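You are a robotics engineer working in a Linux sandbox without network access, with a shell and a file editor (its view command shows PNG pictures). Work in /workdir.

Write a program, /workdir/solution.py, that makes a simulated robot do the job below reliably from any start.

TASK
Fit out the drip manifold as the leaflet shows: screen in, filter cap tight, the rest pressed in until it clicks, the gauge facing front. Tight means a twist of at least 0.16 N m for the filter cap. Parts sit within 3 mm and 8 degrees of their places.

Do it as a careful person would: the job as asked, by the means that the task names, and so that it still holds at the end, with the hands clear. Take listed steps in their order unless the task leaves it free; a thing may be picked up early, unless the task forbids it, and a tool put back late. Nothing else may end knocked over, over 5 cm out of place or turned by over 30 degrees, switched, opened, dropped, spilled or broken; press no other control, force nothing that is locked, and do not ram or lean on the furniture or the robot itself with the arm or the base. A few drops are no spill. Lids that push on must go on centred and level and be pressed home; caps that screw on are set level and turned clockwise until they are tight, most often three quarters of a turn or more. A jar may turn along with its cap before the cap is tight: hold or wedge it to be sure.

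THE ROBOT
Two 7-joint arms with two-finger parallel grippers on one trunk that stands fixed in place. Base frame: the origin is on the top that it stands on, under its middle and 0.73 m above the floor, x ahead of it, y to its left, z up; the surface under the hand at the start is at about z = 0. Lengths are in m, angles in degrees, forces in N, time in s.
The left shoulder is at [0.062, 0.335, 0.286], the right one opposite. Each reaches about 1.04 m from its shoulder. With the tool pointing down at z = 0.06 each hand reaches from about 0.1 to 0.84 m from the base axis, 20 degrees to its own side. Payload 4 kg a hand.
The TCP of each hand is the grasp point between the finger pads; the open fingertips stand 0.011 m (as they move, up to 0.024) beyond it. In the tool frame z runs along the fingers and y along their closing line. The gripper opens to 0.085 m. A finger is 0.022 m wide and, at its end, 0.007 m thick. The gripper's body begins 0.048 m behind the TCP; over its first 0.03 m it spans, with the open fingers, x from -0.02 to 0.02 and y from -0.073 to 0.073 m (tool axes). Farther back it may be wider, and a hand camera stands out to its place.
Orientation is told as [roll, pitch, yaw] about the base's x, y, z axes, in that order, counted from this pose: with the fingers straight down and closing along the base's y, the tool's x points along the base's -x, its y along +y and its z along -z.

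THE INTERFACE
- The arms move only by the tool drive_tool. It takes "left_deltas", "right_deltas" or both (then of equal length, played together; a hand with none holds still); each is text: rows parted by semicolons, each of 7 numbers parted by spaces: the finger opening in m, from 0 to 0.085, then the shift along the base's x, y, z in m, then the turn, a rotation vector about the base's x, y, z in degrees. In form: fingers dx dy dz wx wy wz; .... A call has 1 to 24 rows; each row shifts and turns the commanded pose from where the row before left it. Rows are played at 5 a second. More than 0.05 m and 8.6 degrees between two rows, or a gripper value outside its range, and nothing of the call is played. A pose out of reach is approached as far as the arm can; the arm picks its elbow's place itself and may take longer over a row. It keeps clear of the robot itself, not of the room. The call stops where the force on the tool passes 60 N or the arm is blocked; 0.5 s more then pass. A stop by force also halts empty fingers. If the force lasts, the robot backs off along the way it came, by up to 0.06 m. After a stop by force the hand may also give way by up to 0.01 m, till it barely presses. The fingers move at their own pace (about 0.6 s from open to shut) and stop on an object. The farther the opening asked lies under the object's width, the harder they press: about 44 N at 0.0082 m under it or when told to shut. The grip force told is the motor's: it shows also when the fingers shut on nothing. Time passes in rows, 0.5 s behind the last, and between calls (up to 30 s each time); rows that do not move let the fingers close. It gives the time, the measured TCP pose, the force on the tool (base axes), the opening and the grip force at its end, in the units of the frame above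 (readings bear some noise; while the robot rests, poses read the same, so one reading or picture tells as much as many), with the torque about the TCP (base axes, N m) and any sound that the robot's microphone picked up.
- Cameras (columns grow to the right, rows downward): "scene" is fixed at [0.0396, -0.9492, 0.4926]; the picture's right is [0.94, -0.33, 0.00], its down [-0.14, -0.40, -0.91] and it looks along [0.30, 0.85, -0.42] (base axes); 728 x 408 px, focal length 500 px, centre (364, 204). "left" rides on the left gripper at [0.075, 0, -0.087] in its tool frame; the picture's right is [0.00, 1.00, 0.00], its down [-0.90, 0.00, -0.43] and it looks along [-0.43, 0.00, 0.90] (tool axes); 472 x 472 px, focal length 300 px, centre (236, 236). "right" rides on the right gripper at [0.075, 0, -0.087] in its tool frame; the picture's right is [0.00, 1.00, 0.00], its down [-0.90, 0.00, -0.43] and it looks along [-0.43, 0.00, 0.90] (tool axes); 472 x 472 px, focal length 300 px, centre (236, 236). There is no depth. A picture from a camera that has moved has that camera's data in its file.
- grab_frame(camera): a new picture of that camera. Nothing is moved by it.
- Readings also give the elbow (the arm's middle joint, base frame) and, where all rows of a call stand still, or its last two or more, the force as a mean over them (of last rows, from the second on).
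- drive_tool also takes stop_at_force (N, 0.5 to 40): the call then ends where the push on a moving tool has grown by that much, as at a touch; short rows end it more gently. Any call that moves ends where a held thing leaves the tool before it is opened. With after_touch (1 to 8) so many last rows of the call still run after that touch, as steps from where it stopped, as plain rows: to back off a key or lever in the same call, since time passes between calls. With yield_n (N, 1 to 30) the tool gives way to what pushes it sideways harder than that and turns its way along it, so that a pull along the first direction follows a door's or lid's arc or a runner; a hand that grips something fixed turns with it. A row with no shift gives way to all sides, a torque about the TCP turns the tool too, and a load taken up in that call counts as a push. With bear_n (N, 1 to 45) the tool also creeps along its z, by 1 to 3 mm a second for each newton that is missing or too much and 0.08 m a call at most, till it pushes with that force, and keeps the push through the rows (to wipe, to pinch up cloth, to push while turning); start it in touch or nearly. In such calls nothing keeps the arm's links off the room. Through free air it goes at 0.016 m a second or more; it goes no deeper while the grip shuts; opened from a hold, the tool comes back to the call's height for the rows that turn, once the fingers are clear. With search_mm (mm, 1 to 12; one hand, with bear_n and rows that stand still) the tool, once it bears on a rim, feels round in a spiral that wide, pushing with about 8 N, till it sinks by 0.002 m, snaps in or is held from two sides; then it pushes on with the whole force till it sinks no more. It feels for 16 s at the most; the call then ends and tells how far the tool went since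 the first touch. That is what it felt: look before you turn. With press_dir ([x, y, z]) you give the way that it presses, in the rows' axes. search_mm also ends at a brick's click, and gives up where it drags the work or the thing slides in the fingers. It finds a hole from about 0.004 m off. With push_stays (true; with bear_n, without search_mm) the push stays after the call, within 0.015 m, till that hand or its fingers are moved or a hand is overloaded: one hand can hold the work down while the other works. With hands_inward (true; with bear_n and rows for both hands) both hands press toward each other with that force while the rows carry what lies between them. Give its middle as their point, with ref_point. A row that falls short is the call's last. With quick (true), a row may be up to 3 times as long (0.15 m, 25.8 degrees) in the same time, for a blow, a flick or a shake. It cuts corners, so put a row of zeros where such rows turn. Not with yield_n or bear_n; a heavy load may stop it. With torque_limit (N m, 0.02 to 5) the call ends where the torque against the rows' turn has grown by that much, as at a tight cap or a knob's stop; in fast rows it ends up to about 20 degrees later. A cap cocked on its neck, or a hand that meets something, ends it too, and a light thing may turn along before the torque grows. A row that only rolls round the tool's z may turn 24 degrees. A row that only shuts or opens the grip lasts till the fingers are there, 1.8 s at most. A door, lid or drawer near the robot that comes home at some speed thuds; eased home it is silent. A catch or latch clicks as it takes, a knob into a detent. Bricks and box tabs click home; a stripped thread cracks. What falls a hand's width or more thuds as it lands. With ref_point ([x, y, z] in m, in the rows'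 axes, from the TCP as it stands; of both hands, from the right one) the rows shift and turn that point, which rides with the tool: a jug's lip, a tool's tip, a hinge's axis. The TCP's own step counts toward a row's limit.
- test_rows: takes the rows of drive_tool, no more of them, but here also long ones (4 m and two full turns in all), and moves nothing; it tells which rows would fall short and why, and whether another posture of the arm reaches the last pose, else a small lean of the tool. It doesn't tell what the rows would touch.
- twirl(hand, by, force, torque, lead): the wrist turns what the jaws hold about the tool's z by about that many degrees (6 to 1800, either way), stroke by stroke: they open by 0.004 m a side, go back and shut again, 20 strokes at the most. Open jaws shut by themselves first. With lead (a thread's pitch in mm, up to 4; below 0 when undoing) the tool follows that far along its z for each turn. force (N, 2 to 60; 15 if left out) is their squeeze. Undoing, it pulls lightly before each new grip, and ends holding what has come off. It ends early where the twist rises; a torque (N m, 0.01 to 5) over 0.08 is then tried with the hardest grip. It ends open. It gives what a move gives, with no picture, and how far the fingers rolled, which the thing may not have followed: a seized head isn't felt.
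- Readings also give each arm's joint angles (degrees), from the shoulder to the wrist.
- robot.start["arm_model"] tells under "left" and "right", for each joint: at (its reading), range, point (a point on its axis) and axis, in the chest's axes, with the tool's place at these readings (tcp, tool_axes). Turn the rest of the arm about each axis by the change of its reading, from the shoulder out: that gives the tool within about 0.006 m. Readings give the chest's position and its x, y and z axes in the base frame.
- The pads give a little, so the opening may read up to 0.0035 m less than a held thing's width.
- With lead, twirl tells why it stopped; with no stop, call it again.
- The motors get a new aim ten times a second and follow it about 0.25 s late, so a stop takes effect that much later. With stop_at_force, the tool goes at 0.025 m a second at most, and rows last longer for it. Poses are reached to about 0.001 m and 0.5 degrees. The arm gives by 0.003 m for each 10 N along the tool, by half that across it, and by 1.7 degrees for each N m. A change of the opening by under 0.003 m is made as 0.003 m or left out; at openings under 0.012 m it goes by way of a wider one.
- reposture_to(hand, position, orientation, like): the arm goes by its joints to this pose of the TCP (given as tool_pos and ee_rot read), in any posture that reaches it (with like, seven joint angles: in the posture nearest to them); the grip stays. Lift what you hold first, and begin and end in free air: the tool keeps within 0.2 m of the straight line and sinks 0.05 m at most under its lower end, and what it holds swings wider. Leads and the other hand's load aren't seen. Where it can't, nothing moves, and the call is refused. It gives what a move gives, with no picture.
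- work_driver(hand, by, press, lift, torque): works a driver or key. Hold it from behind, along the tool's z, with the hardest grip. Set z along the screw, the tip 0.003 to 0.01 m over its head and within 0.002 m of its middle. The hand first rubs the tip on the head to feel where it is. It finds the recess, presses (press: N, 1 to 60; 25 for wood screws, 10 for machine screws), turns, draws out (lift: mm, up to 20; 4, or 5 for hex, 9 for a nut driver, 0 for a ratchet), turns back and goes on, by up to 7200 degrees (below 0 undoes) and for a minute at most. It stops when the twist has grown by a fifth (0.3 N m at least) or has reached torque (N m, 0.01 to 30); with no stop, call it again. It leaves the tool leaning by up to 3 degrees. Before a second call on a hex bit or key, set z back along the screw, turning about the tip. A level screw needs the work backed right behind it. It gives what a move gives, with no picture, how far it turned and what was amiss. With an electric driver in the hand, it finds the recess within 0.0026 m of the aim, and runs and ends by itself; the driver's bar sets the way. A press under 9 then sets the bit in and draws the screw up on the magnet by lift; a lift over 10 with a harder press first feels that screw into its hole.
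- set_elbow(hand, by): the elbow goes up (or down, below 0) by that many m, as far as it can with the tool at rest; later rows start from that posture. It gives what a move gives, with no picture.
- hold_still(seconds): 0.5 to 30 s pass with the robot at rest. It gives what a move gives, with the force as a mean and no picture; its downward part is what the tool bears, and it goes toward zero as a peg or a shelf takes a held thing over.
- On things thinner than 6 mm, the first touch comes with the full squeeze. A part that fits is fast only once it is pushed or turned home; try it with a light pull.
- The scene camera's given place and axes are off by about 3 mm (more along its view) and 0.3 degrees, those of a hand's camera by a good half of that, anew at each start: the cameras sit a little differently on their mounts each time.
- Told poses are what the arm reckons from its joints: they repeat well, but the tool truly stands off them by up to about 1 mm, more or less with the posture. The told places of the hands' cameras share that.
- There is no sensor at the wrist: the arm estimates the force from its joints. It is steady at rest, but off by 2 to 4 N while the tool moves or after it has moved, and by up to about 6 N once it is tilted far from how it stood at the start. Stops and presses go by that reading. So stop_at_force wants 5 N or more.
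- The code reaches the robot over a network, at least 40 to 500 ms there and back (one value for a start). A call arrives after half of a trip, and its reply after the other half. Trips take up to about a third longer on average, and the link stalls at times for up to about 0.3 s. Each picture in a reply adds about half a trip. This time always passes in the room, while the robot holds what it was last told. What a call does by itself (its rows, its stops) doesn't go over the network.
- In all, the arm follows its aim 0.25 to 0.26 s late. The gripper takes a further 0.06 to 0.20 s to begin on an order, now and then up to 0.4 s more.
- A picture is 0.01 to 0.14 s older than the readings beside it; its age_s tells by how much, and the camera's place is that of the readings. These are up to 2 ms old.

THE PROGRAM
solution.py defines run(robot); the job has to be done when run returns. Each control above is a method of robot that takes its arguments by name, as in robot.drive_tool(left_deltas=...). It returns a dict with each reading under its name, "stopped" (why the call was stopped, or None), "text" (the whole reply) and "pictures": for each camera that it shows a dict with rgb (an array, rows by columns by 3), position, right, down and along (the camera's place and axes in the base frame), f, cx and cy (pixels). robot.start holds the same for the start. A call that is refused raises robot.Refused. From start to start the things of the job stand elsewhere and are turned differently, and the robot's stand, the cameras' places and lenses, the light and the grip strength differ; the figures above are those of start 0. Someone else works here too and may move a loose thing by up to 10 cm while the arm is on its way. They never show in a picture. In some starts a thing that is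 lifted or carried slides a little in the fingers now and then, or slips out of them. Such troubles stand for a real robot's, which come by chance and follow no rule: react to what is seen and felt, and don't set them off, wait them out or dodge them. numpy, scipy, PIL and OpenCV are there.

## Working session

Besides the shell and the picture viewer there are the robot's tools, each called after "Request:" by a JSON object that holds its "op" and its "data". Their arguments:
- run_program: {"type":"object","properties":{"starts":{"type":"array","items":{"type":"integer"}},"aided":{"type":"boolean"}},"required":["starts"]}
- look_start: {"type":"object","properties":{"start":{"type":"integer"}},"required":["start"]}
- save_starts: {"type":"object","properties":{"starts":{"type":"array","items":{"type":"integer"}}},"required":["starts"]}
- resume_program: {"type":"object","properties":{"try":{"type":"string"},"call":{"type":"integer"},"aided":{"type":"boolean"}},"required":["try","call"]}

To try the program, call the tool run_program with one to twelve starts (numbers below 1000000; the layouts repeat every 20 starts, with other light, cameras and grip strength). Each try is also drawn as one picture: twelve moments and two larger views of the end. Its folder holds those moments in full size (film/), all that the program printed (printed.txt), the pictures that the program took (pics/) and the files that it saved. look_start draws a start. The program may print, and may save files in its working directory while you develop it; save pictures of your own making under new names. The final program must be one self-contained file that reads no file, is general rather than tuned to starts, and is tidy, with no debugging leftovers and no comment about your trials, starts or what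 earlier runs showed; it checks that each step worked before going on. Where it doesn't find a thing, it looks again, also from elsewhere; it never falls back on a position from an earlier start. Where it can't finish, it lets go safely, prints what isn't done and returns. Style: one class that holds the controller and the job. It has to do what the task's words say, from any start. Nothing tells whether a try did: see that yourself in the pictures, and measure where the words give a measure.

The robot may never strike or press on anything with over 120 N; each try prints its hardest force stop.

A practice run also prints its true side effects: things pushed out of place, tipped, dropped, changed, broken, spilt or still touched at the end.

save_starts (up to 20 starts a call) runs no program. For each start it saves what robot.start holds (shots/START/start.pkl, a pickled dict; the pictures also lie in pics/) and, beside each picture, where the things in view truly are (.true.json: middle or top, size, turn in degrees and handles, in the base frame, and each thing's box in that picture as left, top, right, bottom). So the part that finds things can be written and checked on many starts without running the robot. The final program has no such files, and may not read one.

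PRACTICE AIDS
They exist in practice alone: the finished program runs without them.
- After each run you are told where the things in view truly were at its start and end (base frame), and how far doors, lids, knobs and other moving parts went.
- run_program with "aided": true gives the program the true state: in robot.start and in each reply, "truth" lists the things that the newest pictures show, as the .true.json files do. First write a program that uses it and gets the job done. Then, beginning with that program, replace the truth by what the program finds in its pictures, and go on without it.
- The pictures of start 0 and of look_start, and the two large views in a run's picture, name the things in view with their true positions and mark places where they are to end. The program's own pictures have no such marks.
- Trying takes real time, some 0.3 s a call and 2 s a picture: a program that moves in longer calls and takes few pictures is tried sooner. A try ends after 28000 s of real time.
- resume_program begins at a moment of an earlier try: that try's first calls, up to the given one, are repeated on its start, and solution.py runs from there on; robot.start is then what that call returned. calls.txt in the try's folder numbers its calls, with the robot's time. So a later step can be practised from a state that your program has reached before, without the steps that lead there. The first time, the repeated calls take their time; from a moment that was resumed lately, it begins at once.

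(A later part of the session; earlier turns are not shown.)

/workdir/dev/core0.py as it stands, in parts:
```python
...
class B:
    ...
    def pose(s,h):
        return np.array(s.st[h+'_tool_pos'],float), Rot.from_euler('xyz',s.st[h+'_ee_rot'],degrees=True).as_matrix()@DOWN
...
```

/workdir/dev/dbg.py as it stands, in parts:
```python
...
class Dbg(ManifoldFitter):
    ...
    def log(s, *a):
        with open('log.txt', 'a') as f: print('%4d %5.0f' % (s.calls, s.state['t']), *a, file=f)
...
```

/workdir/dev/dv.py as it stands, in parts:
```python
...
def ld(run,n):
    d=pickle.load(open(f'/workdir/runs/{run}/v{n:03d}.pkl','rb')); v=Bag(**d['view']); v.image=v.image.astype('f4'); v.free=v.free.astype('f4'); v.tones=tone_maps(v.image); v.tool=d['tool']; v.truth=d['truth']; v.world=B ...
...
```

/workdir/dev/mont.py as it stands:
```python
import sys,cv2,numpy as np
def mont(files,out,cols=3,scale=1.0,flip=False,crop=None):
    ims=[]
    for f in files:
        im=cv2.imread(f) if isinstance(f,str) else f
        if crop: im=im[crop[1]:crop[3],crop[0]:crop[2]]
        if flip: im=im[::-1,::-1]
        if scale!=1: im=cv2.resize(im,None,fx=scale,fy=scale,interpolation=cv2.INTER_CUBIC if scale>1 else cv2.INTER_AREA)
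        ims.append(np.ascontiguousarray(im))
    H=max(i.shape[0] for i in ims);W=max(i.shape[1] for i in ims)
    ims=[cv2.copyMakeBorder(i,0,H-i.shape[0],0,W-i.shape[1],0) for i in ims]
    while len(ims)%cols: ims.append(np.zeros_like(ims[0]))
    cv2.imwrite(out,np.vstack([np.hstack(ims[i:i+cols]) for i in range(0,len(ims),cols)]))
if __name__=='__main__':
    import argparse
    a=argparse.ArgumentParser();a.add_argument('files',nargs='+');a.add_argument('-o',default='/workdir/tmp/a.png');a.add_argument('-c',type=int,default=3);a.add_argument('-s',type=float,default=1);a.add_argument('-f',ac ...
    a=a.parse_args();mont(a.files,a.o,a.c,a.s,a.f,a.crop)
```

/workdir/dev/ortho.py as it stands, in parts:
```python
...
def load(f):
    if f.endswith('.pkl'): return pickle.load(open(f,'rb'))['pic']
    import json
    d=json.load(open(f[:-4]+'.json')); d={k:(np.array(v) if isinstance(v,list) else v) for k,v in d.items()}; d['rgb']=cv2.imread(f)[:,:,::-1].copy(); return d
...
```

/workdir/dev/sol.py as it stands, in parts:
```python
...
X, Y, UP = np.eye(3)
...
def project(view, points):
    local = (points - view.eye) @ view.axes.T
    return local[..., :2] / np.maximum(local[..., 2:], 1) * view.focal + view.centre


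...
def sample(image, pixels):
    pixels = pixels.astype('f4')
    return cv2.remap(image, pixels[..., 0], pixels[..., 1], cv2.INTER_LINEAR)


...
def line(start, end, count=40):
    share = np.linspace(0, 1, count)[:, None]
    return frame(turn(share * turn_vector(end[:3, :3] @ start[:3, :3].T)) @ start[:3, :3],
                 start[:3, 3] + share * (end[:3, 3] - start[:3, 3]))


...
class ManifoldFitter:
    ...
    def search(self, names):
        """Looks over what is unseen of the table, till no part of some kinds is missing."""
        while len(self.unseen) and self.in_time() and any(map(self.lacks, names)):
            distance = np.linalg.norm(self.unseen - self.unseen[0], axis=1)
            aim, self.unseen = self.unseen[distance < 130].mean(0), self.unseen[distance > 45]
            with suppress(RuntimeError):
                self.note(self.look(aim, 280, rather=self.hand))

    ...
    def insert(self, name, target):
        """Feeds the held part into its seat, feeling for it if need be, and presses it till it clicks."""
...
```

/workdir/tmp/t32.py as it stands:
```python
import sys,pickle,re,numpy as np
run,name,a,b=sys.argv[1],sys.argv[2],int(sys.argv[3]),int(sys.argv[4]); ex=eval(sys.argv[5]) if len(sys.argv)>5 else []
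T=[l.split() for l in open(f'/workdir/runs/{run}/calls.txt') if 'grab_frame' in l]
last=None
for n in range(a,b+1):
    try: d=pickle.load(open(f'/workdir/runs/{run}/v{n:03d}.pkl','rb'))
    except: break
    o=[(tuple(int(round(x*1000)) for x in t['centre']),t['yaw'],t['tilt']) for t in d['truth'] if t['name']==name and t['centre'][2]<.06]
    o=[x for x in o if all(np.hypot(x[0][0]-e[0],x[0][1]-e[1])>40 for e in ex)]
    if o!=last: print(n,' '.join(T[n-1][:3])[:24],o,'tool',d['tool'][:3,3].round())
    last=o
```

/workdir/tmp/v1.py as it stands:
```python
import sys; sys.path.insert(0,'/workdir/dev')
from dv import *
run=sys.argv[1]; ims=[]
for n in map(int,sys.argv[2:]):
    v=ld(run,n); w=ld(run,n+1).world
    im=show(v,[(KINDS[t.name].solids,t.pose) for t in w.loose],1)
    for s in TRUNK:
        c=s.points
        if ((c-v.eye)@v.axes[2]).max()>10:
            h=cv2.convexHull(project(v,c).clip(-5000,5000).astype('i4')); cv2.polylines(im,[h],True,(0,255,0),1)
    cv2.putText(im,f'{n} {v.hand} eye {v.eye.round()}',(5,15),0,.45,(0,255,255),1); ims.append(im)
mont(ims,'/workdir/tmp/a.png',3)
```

```bash
cd /workdir; sed -n 62,112p runs/030_start132/log.txt | grep -v "set_e" | cut -c1-230; python3 tmp/t32.py 030_start132 'yellow dripper' 30 75 | cut -c1-200 | head -30
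```

```text
 160   419       drive l {'bear_n': 10, 'search_mm': 4} p [318.1  69.3 104.7] F [7.7, 1.8, 4.6] w 41.9 g 52 ['the left tool went since the first touch: [0.0004, 0.002, -0.0019]']
 161   421       drive l {'bear_n': 33.67} p [318.9  69.2 101.8] F [7.6, 6.5, 33.5] w 41.9 g 52 ['heard: snap']
 163   424 STEP yellow (62, 35)
 168   435   v37 note yel[ 312 -303   18] yel[ 308 -241   18] sto[ 308 -185   17] gre[ 386 -238   18] blu[ 176 -328   10] blu[ 431 -209   19]
 168   435   plan yellow [ 312.3 -303.    18.5] axis [6. 8. 0.] t0.85 e0.98 TRUE-est [ 0.7 -1.  -0.5] tilt 90 | left cost 2.0 w 19  lean 45 44 seats 0.3s
 172   444       drive l {'stop_at_force': 9} p [ 320.4 -292.9   34.9] F [-0.8, -1.5, -1.1] w 24.1 g 0 []
 174   447   v38 picked w 18.8 g 52 q [ 27.  70. -49.  72.   2.  39.  80.]
 175   450       drive l {} p [ 386.9 -109.5  123.6] F [0.7, -0.5, -0.9] w 5.9 g 0 ['stopped in row 13 (left hand): the held thing left the tool; the commanded pose is now the measured one']
 175   450   travel failed the yellow slipped out of the fingers to [410.1  69.3 109.2] gap [180.9  72.9] q [ 19.  57. -30.  71. -16.  70.  20.] want [[-20.0, 55.0, 73.0, -24.0, 90.0, -27.0], [-20.0, 55.0, 73.0, 156.0, -90.0, 153.
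 175   450   SETBACK RuntimeError: the yellow slipped out of the fingers
 176   451   SEARCH ['yellow'] 1299
 179   455   v39 note sto[ 465 -270   17] gre[ 385 -240   18] yel[ 307 -243   18] blu[ 431 -210   18] gre[ 298 -148   19] sto[ 307 -187   17]
 181   459   v40 note blu[ 430 -212   18]
 183   462   v41 note yel[ 309 -243   18] yel[  24 -113   10] gre[ 300 -148   18] sto[ 309 -187   17]
 183   462   searched [] 1029
 187   468   v43 note yel[ 308 -242   18] gre[ 386 -239   18] blu[ 432 -209   19] blu[ 176 -329   10] sto[ 308 -186   17] sto[ 466 -269   17] gre[ 299 -146   18]
 187   468   plan yellow [ 307.8 -241.7   18.5] axis [8. 6. 0.] t0.86 e0.93 TRUE-est [ 0.2 -0.3 -0.5] tilt 90 | left cost 2.2 w 19  lean 52 37 seats 0.3s
 191   476       drive l {'stop_at_force': 9} p [ 319.2 -232.5   35.2] F [-0.1, -0.4, -2.6] w 23.8 g 0 []
 193   479   v44 picked w 18.8 g 52 q [ 22.  73. -45.  69. -11.  54. 105.]
 196   484   v45 line fit [-0.4 -0.6  1.1] 1deg s0.87 TRUE-est [-0.6  0.  -0.8] tilt 1 corr [ 0.5  0.2 -0.7] z 89.5 q [ 28.  54.   4.  71. -18.  91. -20.]
 198   488       drive l {'stop_at_force': 6} p [410.1  64.9  92.7] F [0.7, -0.4, -0.3] w 18.8 g 52 []
 199   490       drive l {'stop_at_force': 7} p [410.1  64.7  91. ] F [0.9, -0.4, 1.6] w 18.8 g 52 ["stopped in row 3 (left hand): the force on the tool changed by as much as was asked; the commanded pose now lies on the row's lin
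 200   492       drive l {'bear_n': 33.605000000000004} p [410.7  65.1  88.4] F [-1.4, 5.1, 32.4] w 18.8 g 52 ['heard: snap']
 202   495 STEP blue (100, 35)
 206   502   v47 note sto[ 465 -270   17] blu[ 431 -210   19] sto[ 307 -187   17] gre[ 385 -239   19]
 206   502   plan blue [ 430.6 -210.4   18.5] axis [ 0. 10. -0.] t0.83 e0.82 TRUE-est [ 0.4  0.4 -0.5] tilt 90 | left cost 1.2 w 19  lean 38 52 seats 0.3s
 210   511       drive l {'stop_at_force': 9} p [ 430.8 -198.7   36.7] F [-1.6, -0.6, -2.4] w 32.7 g 0 []
 212   514   v48 picked w 18.8 g 51 q [ 20.  56. -37.  94.   0.  12.  54.]
 215   520   v49 line fit [ 0.4 -0.3  0.9] 1deg s0.91 TRUE-est [ 0.8  0.  -0.5] tilt 1 corr [ 0.5  0.4 -1. ] z 85.5 q [ -2.  51. -12.  95. -42.  65. -38.]
 217   524       drive l {'stop_at_force': 6} p [439.7  71.3  88.1] F [-1.2, -0.6, -2.1] w 18.8 g 52 []
 218   525       drive l {'stop_at_force': 7} p [439.8  71.6  86.1] F [-0.5, -1.6, 3.7] w 18.8 g 52 []
 219   527       drive l {'bear_n': 33.800000000000004} p [439.7  71.3  82.4] F [-4.4, 4.6, 29.7] w 18.8 g 52 ['heard: snap']
 221   530 STEP green (138, 35)
 226   539   v51 note gre[ 386 -240   18] gre[ 299 -147   18] sto[ 308 -187   17]
 226   539   plan green [ 298.8 -147.3   18.5] axis [-10.   2.  -0.] t0.83 e0.93 TRUE-est [ 0.2 -0.7 -0.5] tilt 90 | left cost 3.0 w 34  lean 0 0 [ 451.4 -134.2   35.2] 1.4s
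 230   548       drive l {'stop_at_force': 9} p [ 300.7 -141.2   34.4] F [0.6, -1.2, -0.1] w 47.2 g 0 []
 232   551   v52 picked w 34.0 g 26 q [ 48.  48. -25.  87.  24.  51.  21.]
 234   555       drive l {'stop_at_force': 7} p [ 451.4 -134.1   34.1] F [-1.0, -1.8, 0.2] w 34.0 g 26 []
 240   563   v54 note gre[ 455 -139   20] sto[ 465 -270   18] gre[ 386 -240   20]
 240   563   plan green [ 454.8 -139.4   19.5] axis [-9. -5.  0.] t0.83 e0.96 TRUE-est [ 0.2 -0.6 -1.5] tilt 90 | left cost 1.3 w 19  lean 45 45 seats 0.4s
 244   572       drive l {'stop_at_force': 9} p [ 443.6 -146.6   36.1] F [-1.2, 1.2, -1.4] w 31.7 g 0 []
 246   574   v55 picked w 18.8 g 51 q [  84.   65.   29.   66.   21.   62. -111.]
 248   579   v56 line fit [ 0.4 -0.2 -0.2] 1deg s0.92 TRUE-est [ 0.2 -0.1 -1.6] tilt 1 corr [ 0.6  0.4 -0.3] z 88.0 q [  8.  49.   0.  90. -46.  68. -41.]
 250   583       drive l {'stop_at_force': 6} p [476.1  60.8  91.4] F [-1.3, -0.4, -2.0] w 18.8 g 50 []
 251   585       drive l {'stop_at_force': 7} p [476.3  61.2  89.9] F [-1.9, -0.5, 0.1] w 18.8 g 51 ["stopped in row 3 (left hand): the force on the tool changed by as much as was asked; the commanded pose now lies on the row's li
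 252   586       drive l {'bear_n': 33.085} p [476.2  61.3  85.1] F [-7.0, 6.0, 28.6] w 18.8 g 52 ['heard: snap']
 254   589 STEP stopper (176, 35)
 260   600   v58 note sto[ 464 -269   18] gre[ 385 -239   20]
 260   600   SETBACK ['                                  ~~~~~~~~~~~~^^^^^^^^^^^^^^^^^^^^^^^^^^^^', '  File "solution.py", line 1334, in plan', '    drawback, placements = self.free_placements(KINDS[name], thing.pose[:3, 3], rests
 261   603 STEP stopper (176, 35)
30 125 337.9 s [((308, -242, 18), 130.0, 90), ((313, -304, 18), 144.0, 90)] tool [355. 200.  78.]
39 179 455.3 s [((308, -242, 18), 130.0, 90), ((29, -102, 10), -14.0, 90)] tool [ 382. -129.  192.]
40 181 458.6 s [((308, -242, 18), 130.0, 90), ((28, -107, 10), -14.0, 90)] tool [531. -49. 192.]
41 183 462.0 s [((308, -242, 18), 130.0, 90), ((26, -113, 10), -14.0, 90)] tool [223. -52. 191.]
42 185 466.2 s [((308, -242, 18), 130.0, 90), ((25, -120, 10), -14.0, 90)] tool [ 256. -224.  128.]
43 187 467.7 s [((308, -242, 18), 130.0, 90), ((24, -123, 10), -14.0, 90)] tool [ 364. -252.  126.]
44 189 472.0 s [((308, -242, 18), 130.0, 90), ((22, -130, 10), -14.0, 90)] tool [ 319. -232.   77.]
45 196 484.3 s [((17, -152, 10), -14.0, 90)] tool [410.  65. 112.]
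46 204 499.9 s [((11, -179, 10), -14.0, 90)] tool [ 442. -154.  127.]
47 206 502.0 s [((10, -183, 10), -14.0, 90)] tool [ 412. -261.  128.]
48 208 507.8 s [((7, -193, 10), -14.0, 90)] tool [ 430. -200.   79.]
49 215 519.8 s [((2, -213, 10), -14.0, 90)] tool [439.  71. 107.]
50 224 536.9 s [((-5, -243, 10), -14.0, 90)] tool [ 351. -126.  127.]
51 226 539.1 s [((-6, -247, 10), -14.0, 90)] tool [ 245. -157.  127.]
52 228 544.5 s [((-8, -257, 10), -14.0, 90)] tool [ 300. -141.   76.]
53 238 561.4 s [((-15, -286, 10), -14.0, 90)] tool [ 404. -162.  125.]
54 240 562.7 s [((-16, -288, 10), -14.0, 90)] tool [ 500. -108.  125.]
55 242 568.1 s [((-18, -298, 10), -14.0, 90)] tool [ 444. -146.   80.]
56 248 578.9 s [((-22, -316, 10), -14.0, 90)] tool [475.  60. 109.]
57 258 598.7 s [((-31, -351, 10), -14.0, 90)] tool [ 510. -239.  127.]
58 260 600.2 s [((-31, -353, 10), -14.0, 90)] tool [ 415. -293.  126.]
59 263 605.2 s [((-33, -362, 10), -14.0, 90)] tool [ 414. -293.  126.]
60 265 606.5 s [((-34, -364, 10), -14.0, 90)] tool [ 510. -237.  126.]
61 268 612.9 s [((-37, -375, 10), -14.0, 90)] tool [ 254. -329.  103.]
62 270 614.5 s [((-37, -378, 10), -14.0, 90)] tool [ 177. -251.  103.]
63 274 622.1 s [((-41, -391, 10), -14.0, 90)] tool [ 334. -219.  128.]
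64 276 623.6 s [((-41, -394, 10), -14.0, 90)] tool [ 439. -248.  127.]
65 279 630.2 s [((-44, -405, 10), -14.0, 90)] tool [ 416. -292.  127.]
66 282 632.3 s [((-45, -409, 10), -14.0, 90)] tool [ 511. -236.  127.]
67 285 639.3 s [((-48, -421, 10), -14.0, 90)] tool [ 127. -168.  115.]
```

```bash
cd /workdir; grep -n "STEP" runs/030_start133/log.txt | cut -c1-60 | tr '\n' ';'; echo; awk '/STEP green \(138/{c++} c==1' runs/030_start133/log.txt | grep -v "set_e" | head -64 | cut -c1-215
```

```text
6:  24    50 STEP screen (-78, 0);16:  44    96 STEP cap (-78, 0);30:  78   257 STEP handle (-140, 0);47: 117   352 STEP gauge (-12, 0);64: 154   432 STEP yellow (62, 35);73: 172   473 STEP blue (100, 35);87: 204   541 STEP green (138, 35);183: 390   950 STEP stopper (176, 35);193: 409   989 STEP blue (62, -35);207: 442  1055 STEP green (100, -35);313: 670  1544 STEP stopper (138, -35);327: 706  1624 STEP yellow (176, -35);
 204   541 STEP green (138, 35)
 204   541   SEARCH ['green'] 1182
 206   544   v47 note yel[ 301 -199   18] blu[ 330 -230   18] sto[ 403 -175   17] gre[402 -80  18]
 206   544   searched [] 1084
 210   551   v49 note gre[ 177 -111   10]
 210   551   plan green [ 176.9 -111.5    9.5] axis [ 9. -3.  0.] t0.73 e0.96 TRUE-est [0.1 0.5 0.5] tilt 90 | left cost 2.4 w 19  lean 15 15 [ 458.6 -235.3   37.2] 1.3s
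 213   560   v50 catch green
 214   560   v51 caught False [ 176.9 -111.5    9.5] w 31.5
 214   560   SETBACK RuntimeError: the green was no longer where it had been seen
 220   570   v53 note sto[ 276 -222   26] gre[ 123 -134   10]
 220   570   plan green [ 122.6 -133.9    9.5] axis [-6.  8. -0.] t0.70 e0.98 TRUE-est [-2.6  2.9  0.5] tilt 90 | left cost 3.3 w 34  lean 0 0 [ 450.2 -236.    35.2] 1.7s
 222   577   v54 catch green
 225   580   travel failed the left hand did not arrive: there is no clear way to [ 108.4 -111.6   64.5] gap [ 9.8 47.2] q [ 108.   42.   37.  105.  -35.   45. -101.] want [[-74.0, 39.0, 104.0, -22.0, 43.0, -61.0], 
 225   580   SETBACK RuntimeError: the left hand did not arrive: there is no clear way
 231   591   v58 note gre[  99 -102   10]
 231   591   plan green [  99.4 -101.8    9.5] axis [-6.  8. -0.] t0.58 e0.91 TRUE-est [-0.4  1.8  0.5] tilt 90 | left cost 5.5 w 22 skew lean 32 32 [473.6 127.3  38.2] 1.3s
 233   597   v59 catch green
 234   597   v60 caught False [  99.4 -101.8    9.5] w 34.8
 234   597   SETBACK RuntimeError: the green was no longer where it had been seen
 239   606   v62 note gre[ 82 -80   8]
 239   606   shove green [ 81.5 -79.5   8.2] ('left', array([-24.7, -24.7,   0. ]), array([121.7, -69.1,  28.3])) 4.1s
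 241   617       drive l {'stop_at_force': 9} p [122.2 -68.5  28. ] F [0.6, -2.3, 0.5] w 2.7 g 0 []
 242   620       drive l {'stop_at_force': 10} p [  81.6 -107.4   28.3] F [1.5, -0.1, -1.0] w 2.7 g 0 []
 247   628   v64 note
 247   628   v64 note
 247   628   SEARCH ['green'] 1290
 249   633   v65 note blu[ 332 -229   18] yel[ 302 -198   18] sto[ 276 -222   26]
 252   640   v66 note
 254   643   v67 note sto[ 403 -174   17] yel[ 301 -198   19] blu[ 331 -229   18] gre[403 -79  18] sto[ 276 -222   26]
 256   647   v68 note sto[ 275 -222   26]
 259   655   v69 note
 262   663   v70 note gre[403 -79  19]
 264   668   v71 note sto[ 403 -175   17] blu[ 330 -229   19]
 266   672   v72 note
 269   677   v73 note
 274   690   v74 note
 277   695   v75 note
 280   701   v76 note gre[401 -78  18] blu[ 328 -229   19]
 282   708   v77 note
 284   710   v78 note
 286   713   v79 note
 289   723   v80 note
 294   736   v81 note
 297   740   v82 note
 299   742   v83 note
 302   753   v84 note
 307   769   v85 note
 309   773   v86 note
 312   778   v87 note
 314   780   v88 note
 318   791   v89 note
 322   803   v90 note
 327   815   v91 note
 330   824   v92 note
 335   837   v93 note
 337   840   v94 note
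 341   851   v95 note
 346   860   v96 note
 348   864   v97 note
 351   868   v98 note
 351   868   searched ['green'] 0
 357   882   v100 note sto[ 403 -174   17] gre[403 -79  18]
 357   882   plan green [402.5 -78.6  18.5] axis [-6.  8.  0.] t0.80 e0.78 TRUE-est [-0.5 -0.4 -0.5] tilt 90 | left cost 6.6 w 31 skew lean 0 0 [478.9 -84.6  35.4] 1.1s
 362   894       drive l {'stop_at_force': 9} p [408.3 -77.9  35.5] F [-1.3, 0.1, 0.9] w 44.4 g 0 []
```

```bash
cd /workdir; python3 tmp/t32.py 030_start133 'green dripper' 1 100 '[(402,-80)]' | cut -c1-150 | head -24; tail -30 runs/030_start133/printed.txt | cut -c1-200 | tail -12; python3 tmp/v1.py 030_start133 54 59 60 62 63 64
```

```text
1 6 12.4 s [((177, -111, 10), 162.0, 90), ((431, -125, 18), 33.0, 90)] tool [ 350. -428.  264.]
22 82 269.5 s [((177, -111, 10), 162.0, 90)] tool [277. 414. 116.]
50 213 560.3 s [((131, -146, 10), 35.0, 90)] tool [ 182. -113.   70.]
51 214 561.0 s [((130, -145, 10), 35.0, 90)] tool [ 182. -113.   70.]
52 218 568.2 s [((123, -134, 10), 35.0, 90)] tool [ 180. -170.  117.]
53 220 570.6 s [((120, -131, 10), 35.0, 90)] tool [208. -62. 116.]
54 222 577.0 s [((114, -121, 10), 35.0, 90)] tool [ 117. -138.   68.]
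55 223 577.8 s [((113, -120, 10), 35.0, 90)] tool [ 117. -138.   68.]
56 225 580.7 s [((110, -116, 10), 35.0, 90)] tool [ 113. -120.   62.]
57 229 589.0 s [((101, -104, 10), 35.0, 90)] tool [ 155. -172.  108.]
58 231 591.1 s [((99, -100, 10), 35.0, 90)] tool [154. -60. 108.]
59 233 597.1 s [((93, -92, 10), 35.0, 90)] tool [ 104. -106.   71.]
60 234 597.8 s [((92, -91, 10), 35.0, 90)] tool [ 104. -106.   71.]
61 237 603.7 s [((86, -82, 10), 35.0, 90)] tool [ 170. -157.  138.]
62 239 606.0 s [((84, -78, 10), 35.0, 90)] tool [170. -47. 139.]
63 245 626.2 s [((63, -49, 10), 35.0, 90)] tool [ 159. -158.  175.]
64 247 628.6 s [((61, -45, 10), 35.0, 90)] tool [159. -49. 176.]
65 249 633.1 s [((56, -39, 10), 35.0, 90)] tool [ 163. -124.  192.]
66 252 640.7 s [((65, -16, 10), -145.0, 90)] tool [237.  70. 167.]
67 254 643.3 s [((62, -13, 10), -145.0, 90)] tool [332. -40. 192.]
68 256 647.7 s [((57, -8, 9), -146.0, 90)] tool [ 234. -299.  168.]
Setback: the green was no longer where it had been seen.
Setback: the left hand did not arrive: there is no clear way.
Setback: the green was no longer where it had been seen.
Setback: no loose green is seen.
Setback: the yellow slipped out of the fingers.
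CUT
```

View /workdir/tmp/a.png

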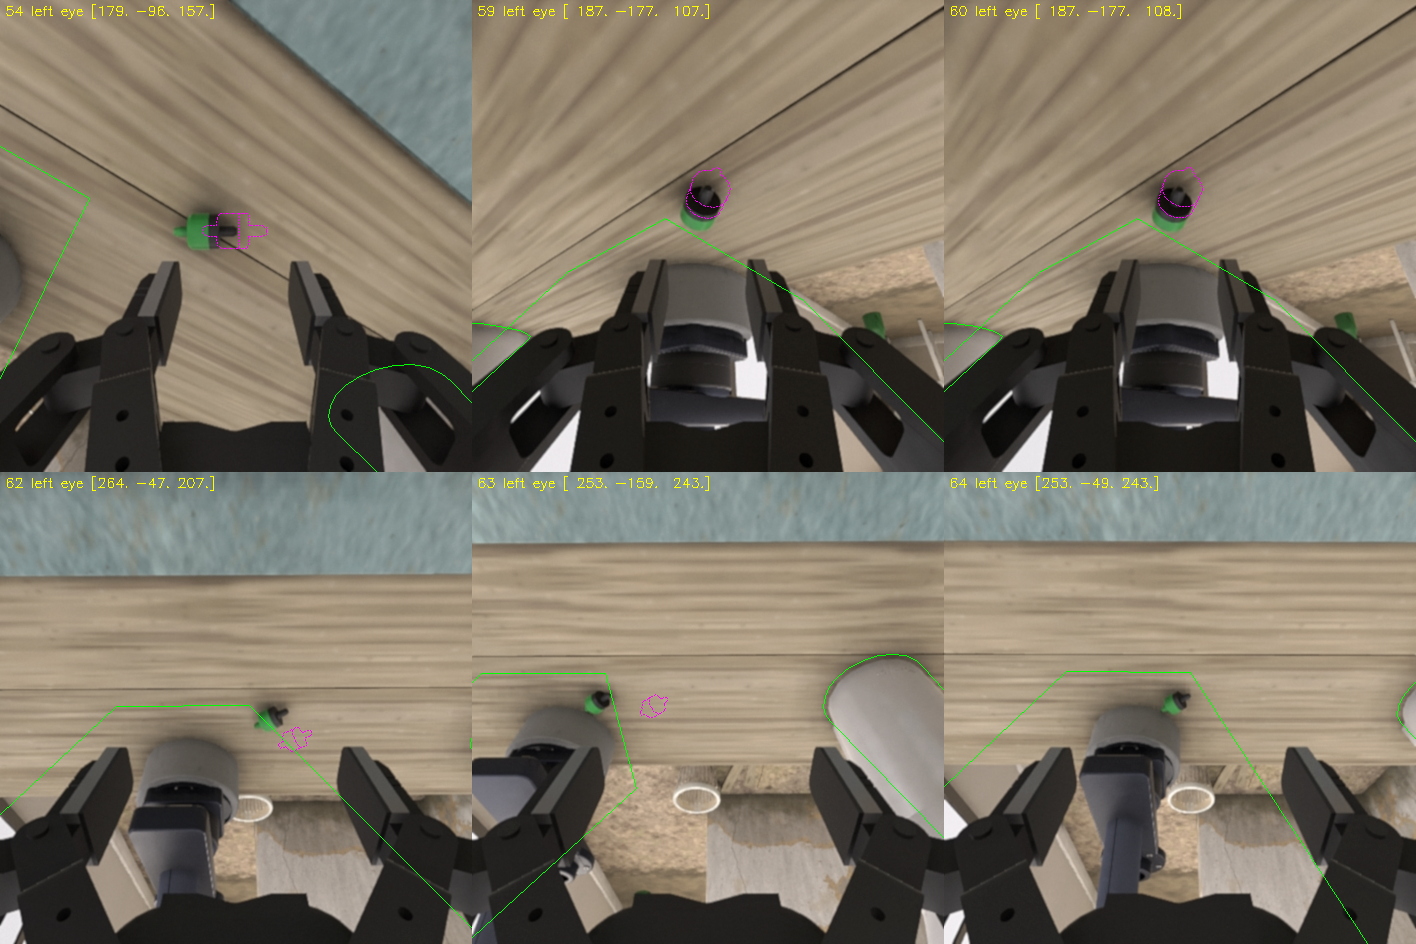

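```bash
cd /workdir; cat > tmp/t71.py <<'E'
import sys; sys.path.insert(0,'/workdir/dev')
from dv import *
# list views that show the mast well
out=[]
for run in ('030_start133','030_start132','026_start123','022_start4'):
    for f in sorted(glob.glob(f'runs/{run}/v*.pkl')):
        d=pickle.load(open(f,'rb'))['view']; v=Bag(**d)
        P=np.array([[0,0,0],[0,0,120.]]); L=(P-v.eye)@v.axes.T
        if (L[:,2]>60).all():
            u=project(v,P)
            if (u>30).all() and (u<440).all() and all(v.free[int(y),int(x)] for x,y in u): out.append((run,int(f[-7:-4]),v.eye.round().tolist()))
print(len(out)); print(out[:60])
E
python3 tmp/t71.py | cut -c1-3000
```

```text
52
[('030_start133', 64, [253.0, -49.0, 243.0]), ('030_start133', 77, [125.0, -576.0, 179.0]), ('030_start133', 78, [116.0, -580.0, 178.0]), ('030_start133', 79, [48.0, -598.0, 179.0]), ('030_start133', 81, [61.0, -597.0, 178.0]), ('030_start133', 82, [54.0, -597.0, 178.0]), ('030_start133', 83, [60.0, -613.0, 179.0]), ('030_start133', 88, [201.0, 553.0, 182.0]), ('030_start133', 133, [216.0, 155.0, 301.0]), ('030_start133', 136, [-13.0, -567.0, 178.0]), ('030_start133', 138, [-15.0, -565.0, 177.0]), ('030_start133', 139, [34.0, -569.0, 201.0]), ('030_start133', 140, [-39.0, -546.0, 201.0]), ('030_start133', 168, [238.0, -37.0, 235.0]), ('030_start133', 169, [-83.0, 198.0, 272.0]), ('030_start133', 172, [165.0, 170.0, 263.0]), ('030_start133', 184, [5.0, -614.0, 178.0]), ('030_start133', 185, [15.0, -609.0, 178.0]), ('030_start133', 186, [48.0, -590.0, 178.0]), ('030_start133', 187, [19.0, -580.0, 178.0]), ('030_start132', 68, [233.0, -57.0, 156.0]), ('030_start132', 78, [-119.0, 219.0, 233.0]), ('030_start132', 114, [172.0, 167.0, 263.0]), ('030_start132', 121, [16.0, 550.0, 182.0]), ('030_start132', 125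, [58.0, -605.0, 180.0]), ('030_start132', 127, [49.0, -595.0, 181.0]), ('030_start132', 128, [38.0, -589.0, 179.0]), ('030_start132', 129, [17.0, -581.0, 179.0]), ('030_start132', 156, [-84.0, 192.0, 272.0]), ('030_start132', 157, [226.0, 16.0, 303.0]), ('030_start132', 159, [160.0, 169.0, 265.0]), ('030_start132', 169, [6.0, -612.0, 180.0]), ('030_start132', 170, [10.0, -606.0, 180.0]), ('030_start132', 171, [46.0, -591.0, 180.0]), ('030_start132', 172, [19.0, -581.0, 180.0]), ('026_start123', 47, [330.0, -396.0, 180.0]), ('022_start4', 12, [321.0, -377.0, 179.0]), ('022_start4', 28, [222.0, -146.0, 201.0]), ('022_start4', 30, [60.0, -569.0, 180.0]), ('022_start4', 32, [228.0, 164.0, 230.0]), ('022_start4', 34, [235.0, -160.0, 230.0]), ('022_start4', 36, [216.0, 141.0, 230.0]), ('022_start4', 37, [38.0, -584.0, 179.0]), ('022_start4', 43, [24.0, -575.0, 202.0]), ('022_start4', 45, [-64.0, -553.0, 202.0]), ('022_start4', 48, [21.0, -590.0, 179.0]), ('022_start4', 49, [-75.0, -549.0, 202.0]), ('022_start4', 52, [-9.0, -579.0, 231.0]), ('022_start4', 95, [422.0, 34.0, 100.0]), ('022_start4', 110, [434.0, -141.0, 133.0]), ('022_start4', 114, [438.0, -111.0, 103.0]), ('022_start4', 134, [363.0, -102.0, 133.0])]
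```

```bash
cd /workdir; cat > tmp/t72.py <<'E'
import sys; sys.path.insert(0,'/workdir/dev')
from dv import *
def rect(v,right,c,span,zs,Z=2.2):
    a,z=np.meshgrid(np.arange(*span,1/Z),np.arange(zs[1],zs[0],-1/Z))
    P=np.array(c)+a[...,None]*np.array(right)+z[...,None]*UP
    im=sample(v.image,project(v,P))[:,:,::-1].clip(0,255).astype('u1').copy()
    for x in range(span[0],span[1],20): cv2.line(im,(int((x-span[0])*Z),0),(int((x-span[0])*Z),im.shape[0]),(0,255,255) if x==0 else (0,140,140),1) if x%40==0 else None
    for zz in range(0,zs[1],40):
        y=int((zs[1]-zz)*Z); cv2.line(im,(0,y),(im.shape[1],y),(0,140,140),1); cv2.putText(im,str(zz),(2,y-2),0,.4,(0,255,255),1)
    return im
ims=[]
for run,n,right in (('030_start133',81,X),('030_start133',136,X),('030_start132',121,X),('022_start4',95,Y),('030_start132',68,Y),('030_start133',168,Y)):
    v=ld(run,n); ims.append(rect(v,right,(0,0,0),(-120,120),(-30,260),1.8))
mont(ims,'/workdir/tmp/a.png',3)
E
python3 tmp/t72.py
```

```text
(no output)
```

View /workdir/tmp/a.png

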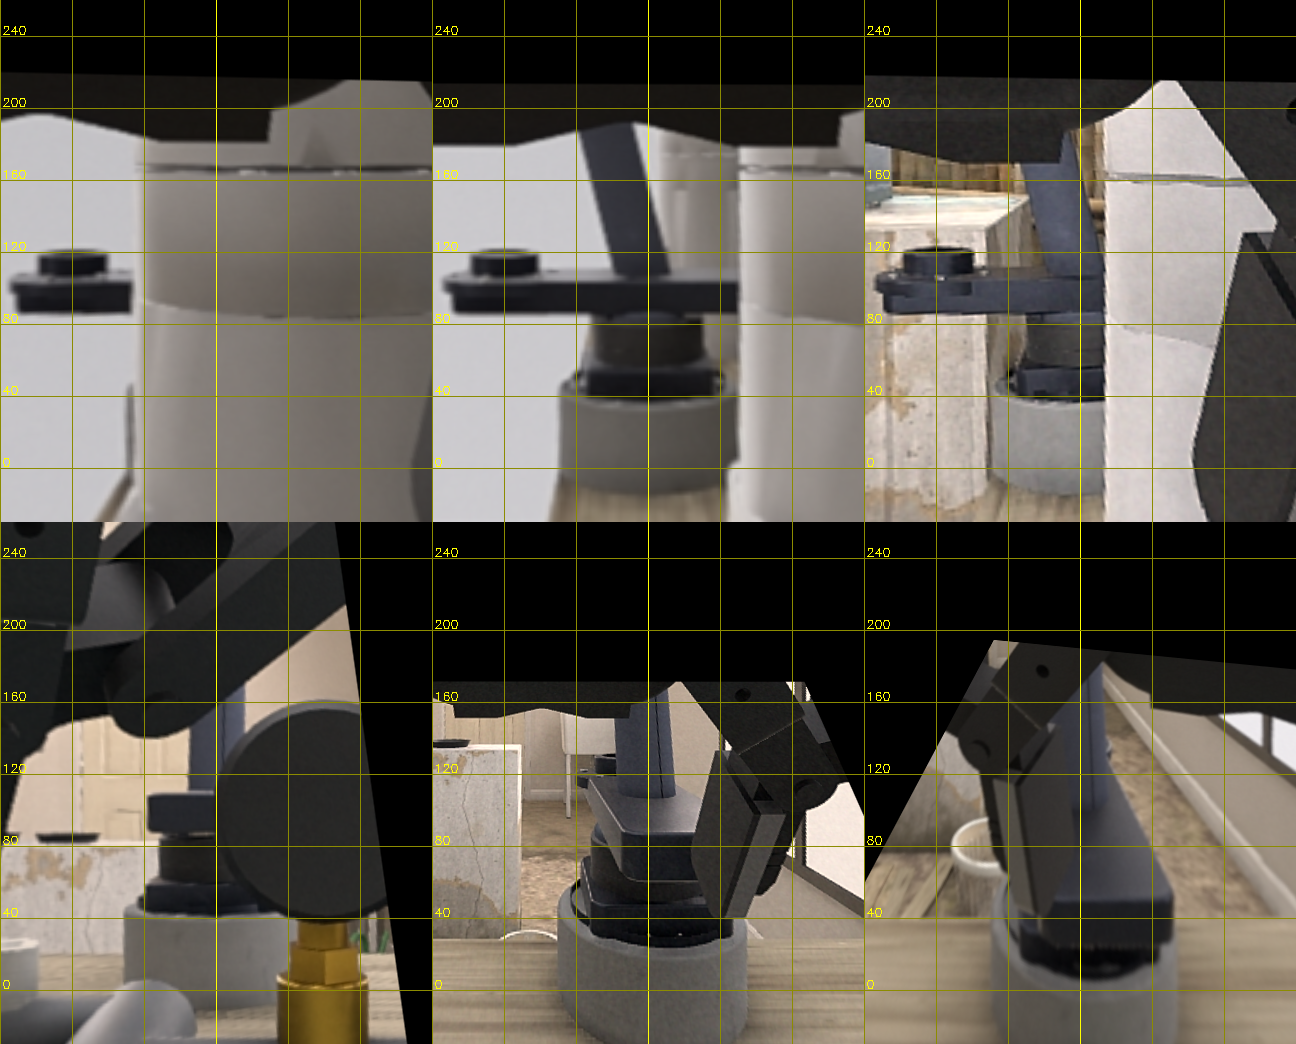

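```bash
cd /workdir
cat > tmp/t73.py <<'E'
import glob,re,pickle,numpy as np
NM={'stopper':'black stopper'}
for f in sorted(glob.glob('runs/02[0246]_*/log.txt')+glob.glob('runs/030_*/log.txt')):
    L=open(f).read().split('\n'); run=f[:-8]
    for i,l in enumerate(L):
        m=re.search(r'^ *(\d+) +(\d+) +SETBACK.*the (yellow|blue|green|stopper) slipped',l)
        if not m: continue
        t=int(m[2]); p=[re.search(r'p \[([^\]]*)\]',x) for x in L[i-3:i] if 'left the tool' in x]
        p=np.array(p[-1][1].split(),float) if p else None
        done=next((int(x.split()[1]) for x in L[i:] if 'searched' in x),None)
        vs=[int(re.search(r' v(\d+) ',x)[1]) for x in L[:i] if re.search(r' v(\d+) ',x)]
        nm=NM.get(m[3],m[3]+' dripper')
        try:
            d0=pickle.load(open(f'{run}/v{vs[-1]:03d}.pkl','rb')); b=d0['world']['board'][:2,3]
            old=[np.array(x['centre'])*1000 for x in d0['truth'] if x['name']==nm]
            new=None
            for n in range(vs[-1]+1,vs[-1]+25):
                d=pickle.load(open(f'{run}/v{n:03d}.pkl','rb'))
                c=[np.array(x['centre'])*1000 for x in d['truth'] if x['name']==nm and x['centre'][2]<.065]
                known=[x.pose[:3,3] for x in d0['world']['loose']]
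                c=[x for x in c if all(np.linalg.norm(x-o)>12 for o in old) and all(np.linalg.norm(x-o)>12 for o in known)]
                if c: new=c[0]; break
        except Exception as e: new=None
        print(run[5:].replace('_start','/'),m[3][:3],'at',None if p is None else p.round().astype(int),'->',None if new is None else (new.round().astype(int), 'margin %d'%(np.array([170,430])-abs(new[:2]-b)).min(), 'dist %d'%np.linalg.norm((new-p)[:2]) if p is not None else ''),'found after',done and done-t)
E
python3 tmp/t73.py | sed 's/array//'
```

```text
020/6 gre at [ 502 -154   79] -> (([ 456, -205,   19]), 'margin 88', 'dist 68') found after 6
022/13 gre at [ 452 -119  122] -> (([555, -86,  12]), 'margin -9', 'dist 108') found after 18
024/14 blu at [511 119 119] -> (([556, 111,  10]), 'margin -12', 'dist 45') found after 3
024/17 yel at [ 454 -110   91] -> (([401,  20,  19]), 'margin 142', 'dist 140') found after 4
024/17 yel at [456 -82 120] -> (([485, -61,  19]), 'margin 59', 'dist 35') found after 7
024/18 sto at [478  24  50] -> (([451,  74,  22]), 'margin 92', 'dist 56') found after 6
024/36 gre at [479 -58  99] -> (([ 407, -181,   19]), 'margin 139', 'dist 142') found after 500
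024/4 yel at [ 404 -200   66] -> None found after 14
024/8 gre at [454   2 123] -> (([ 542, -152,   18]), 'margin 2', 'dist 176') found after 7
024/8 sto at [ 403 -161  140] -> (([553, -42,   8]), 'margin -7', 'dist 191') found after 5
026/106 sto at [438 -14 122] -> (([ 394, -110,   17]), 'margin 152', 'dist 105') found after 6
026/107 gre at [475 -86 123] -> (([500, -57,  19]), 'margin 44', 'dist 37') found after 5
026/107 yel at [ 558 -229  191] -> (([ 564, -197,   12]), 'margin -19', 'dist 32') found after 5
026/109 sto at [ 481 -261  119] -> (([ 460, -292,   17]), 'margin 83', 'dist 37') found after 6
026/114 blu at [477  72  66] -> (([ 442, -295,   19]), 'margin 54', 'dist 369') found after 5
026/114 sto at [ 373 -118  122] -> (([ 347, -140,   17]), 'margin 141', 'dist 33') found after 97
026/114 blu at [ 456 -260   68] -> (([ 442, -295,   19]), 'margin 54', 'dist 37') found after 15
026/114 sto at [480  62  66] -> (([486,  52,  22]), 'margin 58', 'dist 11') found after None
026/120 sto at None -> (([437,  71,  17]), 'margin 109', '') found after 3
030/131 yel at None -> (([-229, -621, -718]), 'margin -382', '') found after 316
030/132 yel at [ 387 -110  124] -> (([  29, -102,   10]), 'margin -175', 'dist 357') found after 12
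030/133 yel at [ 430 -185  120] -> (([ 501, -143,   21]), 'margin 44', 'dist 82') found after 7
```

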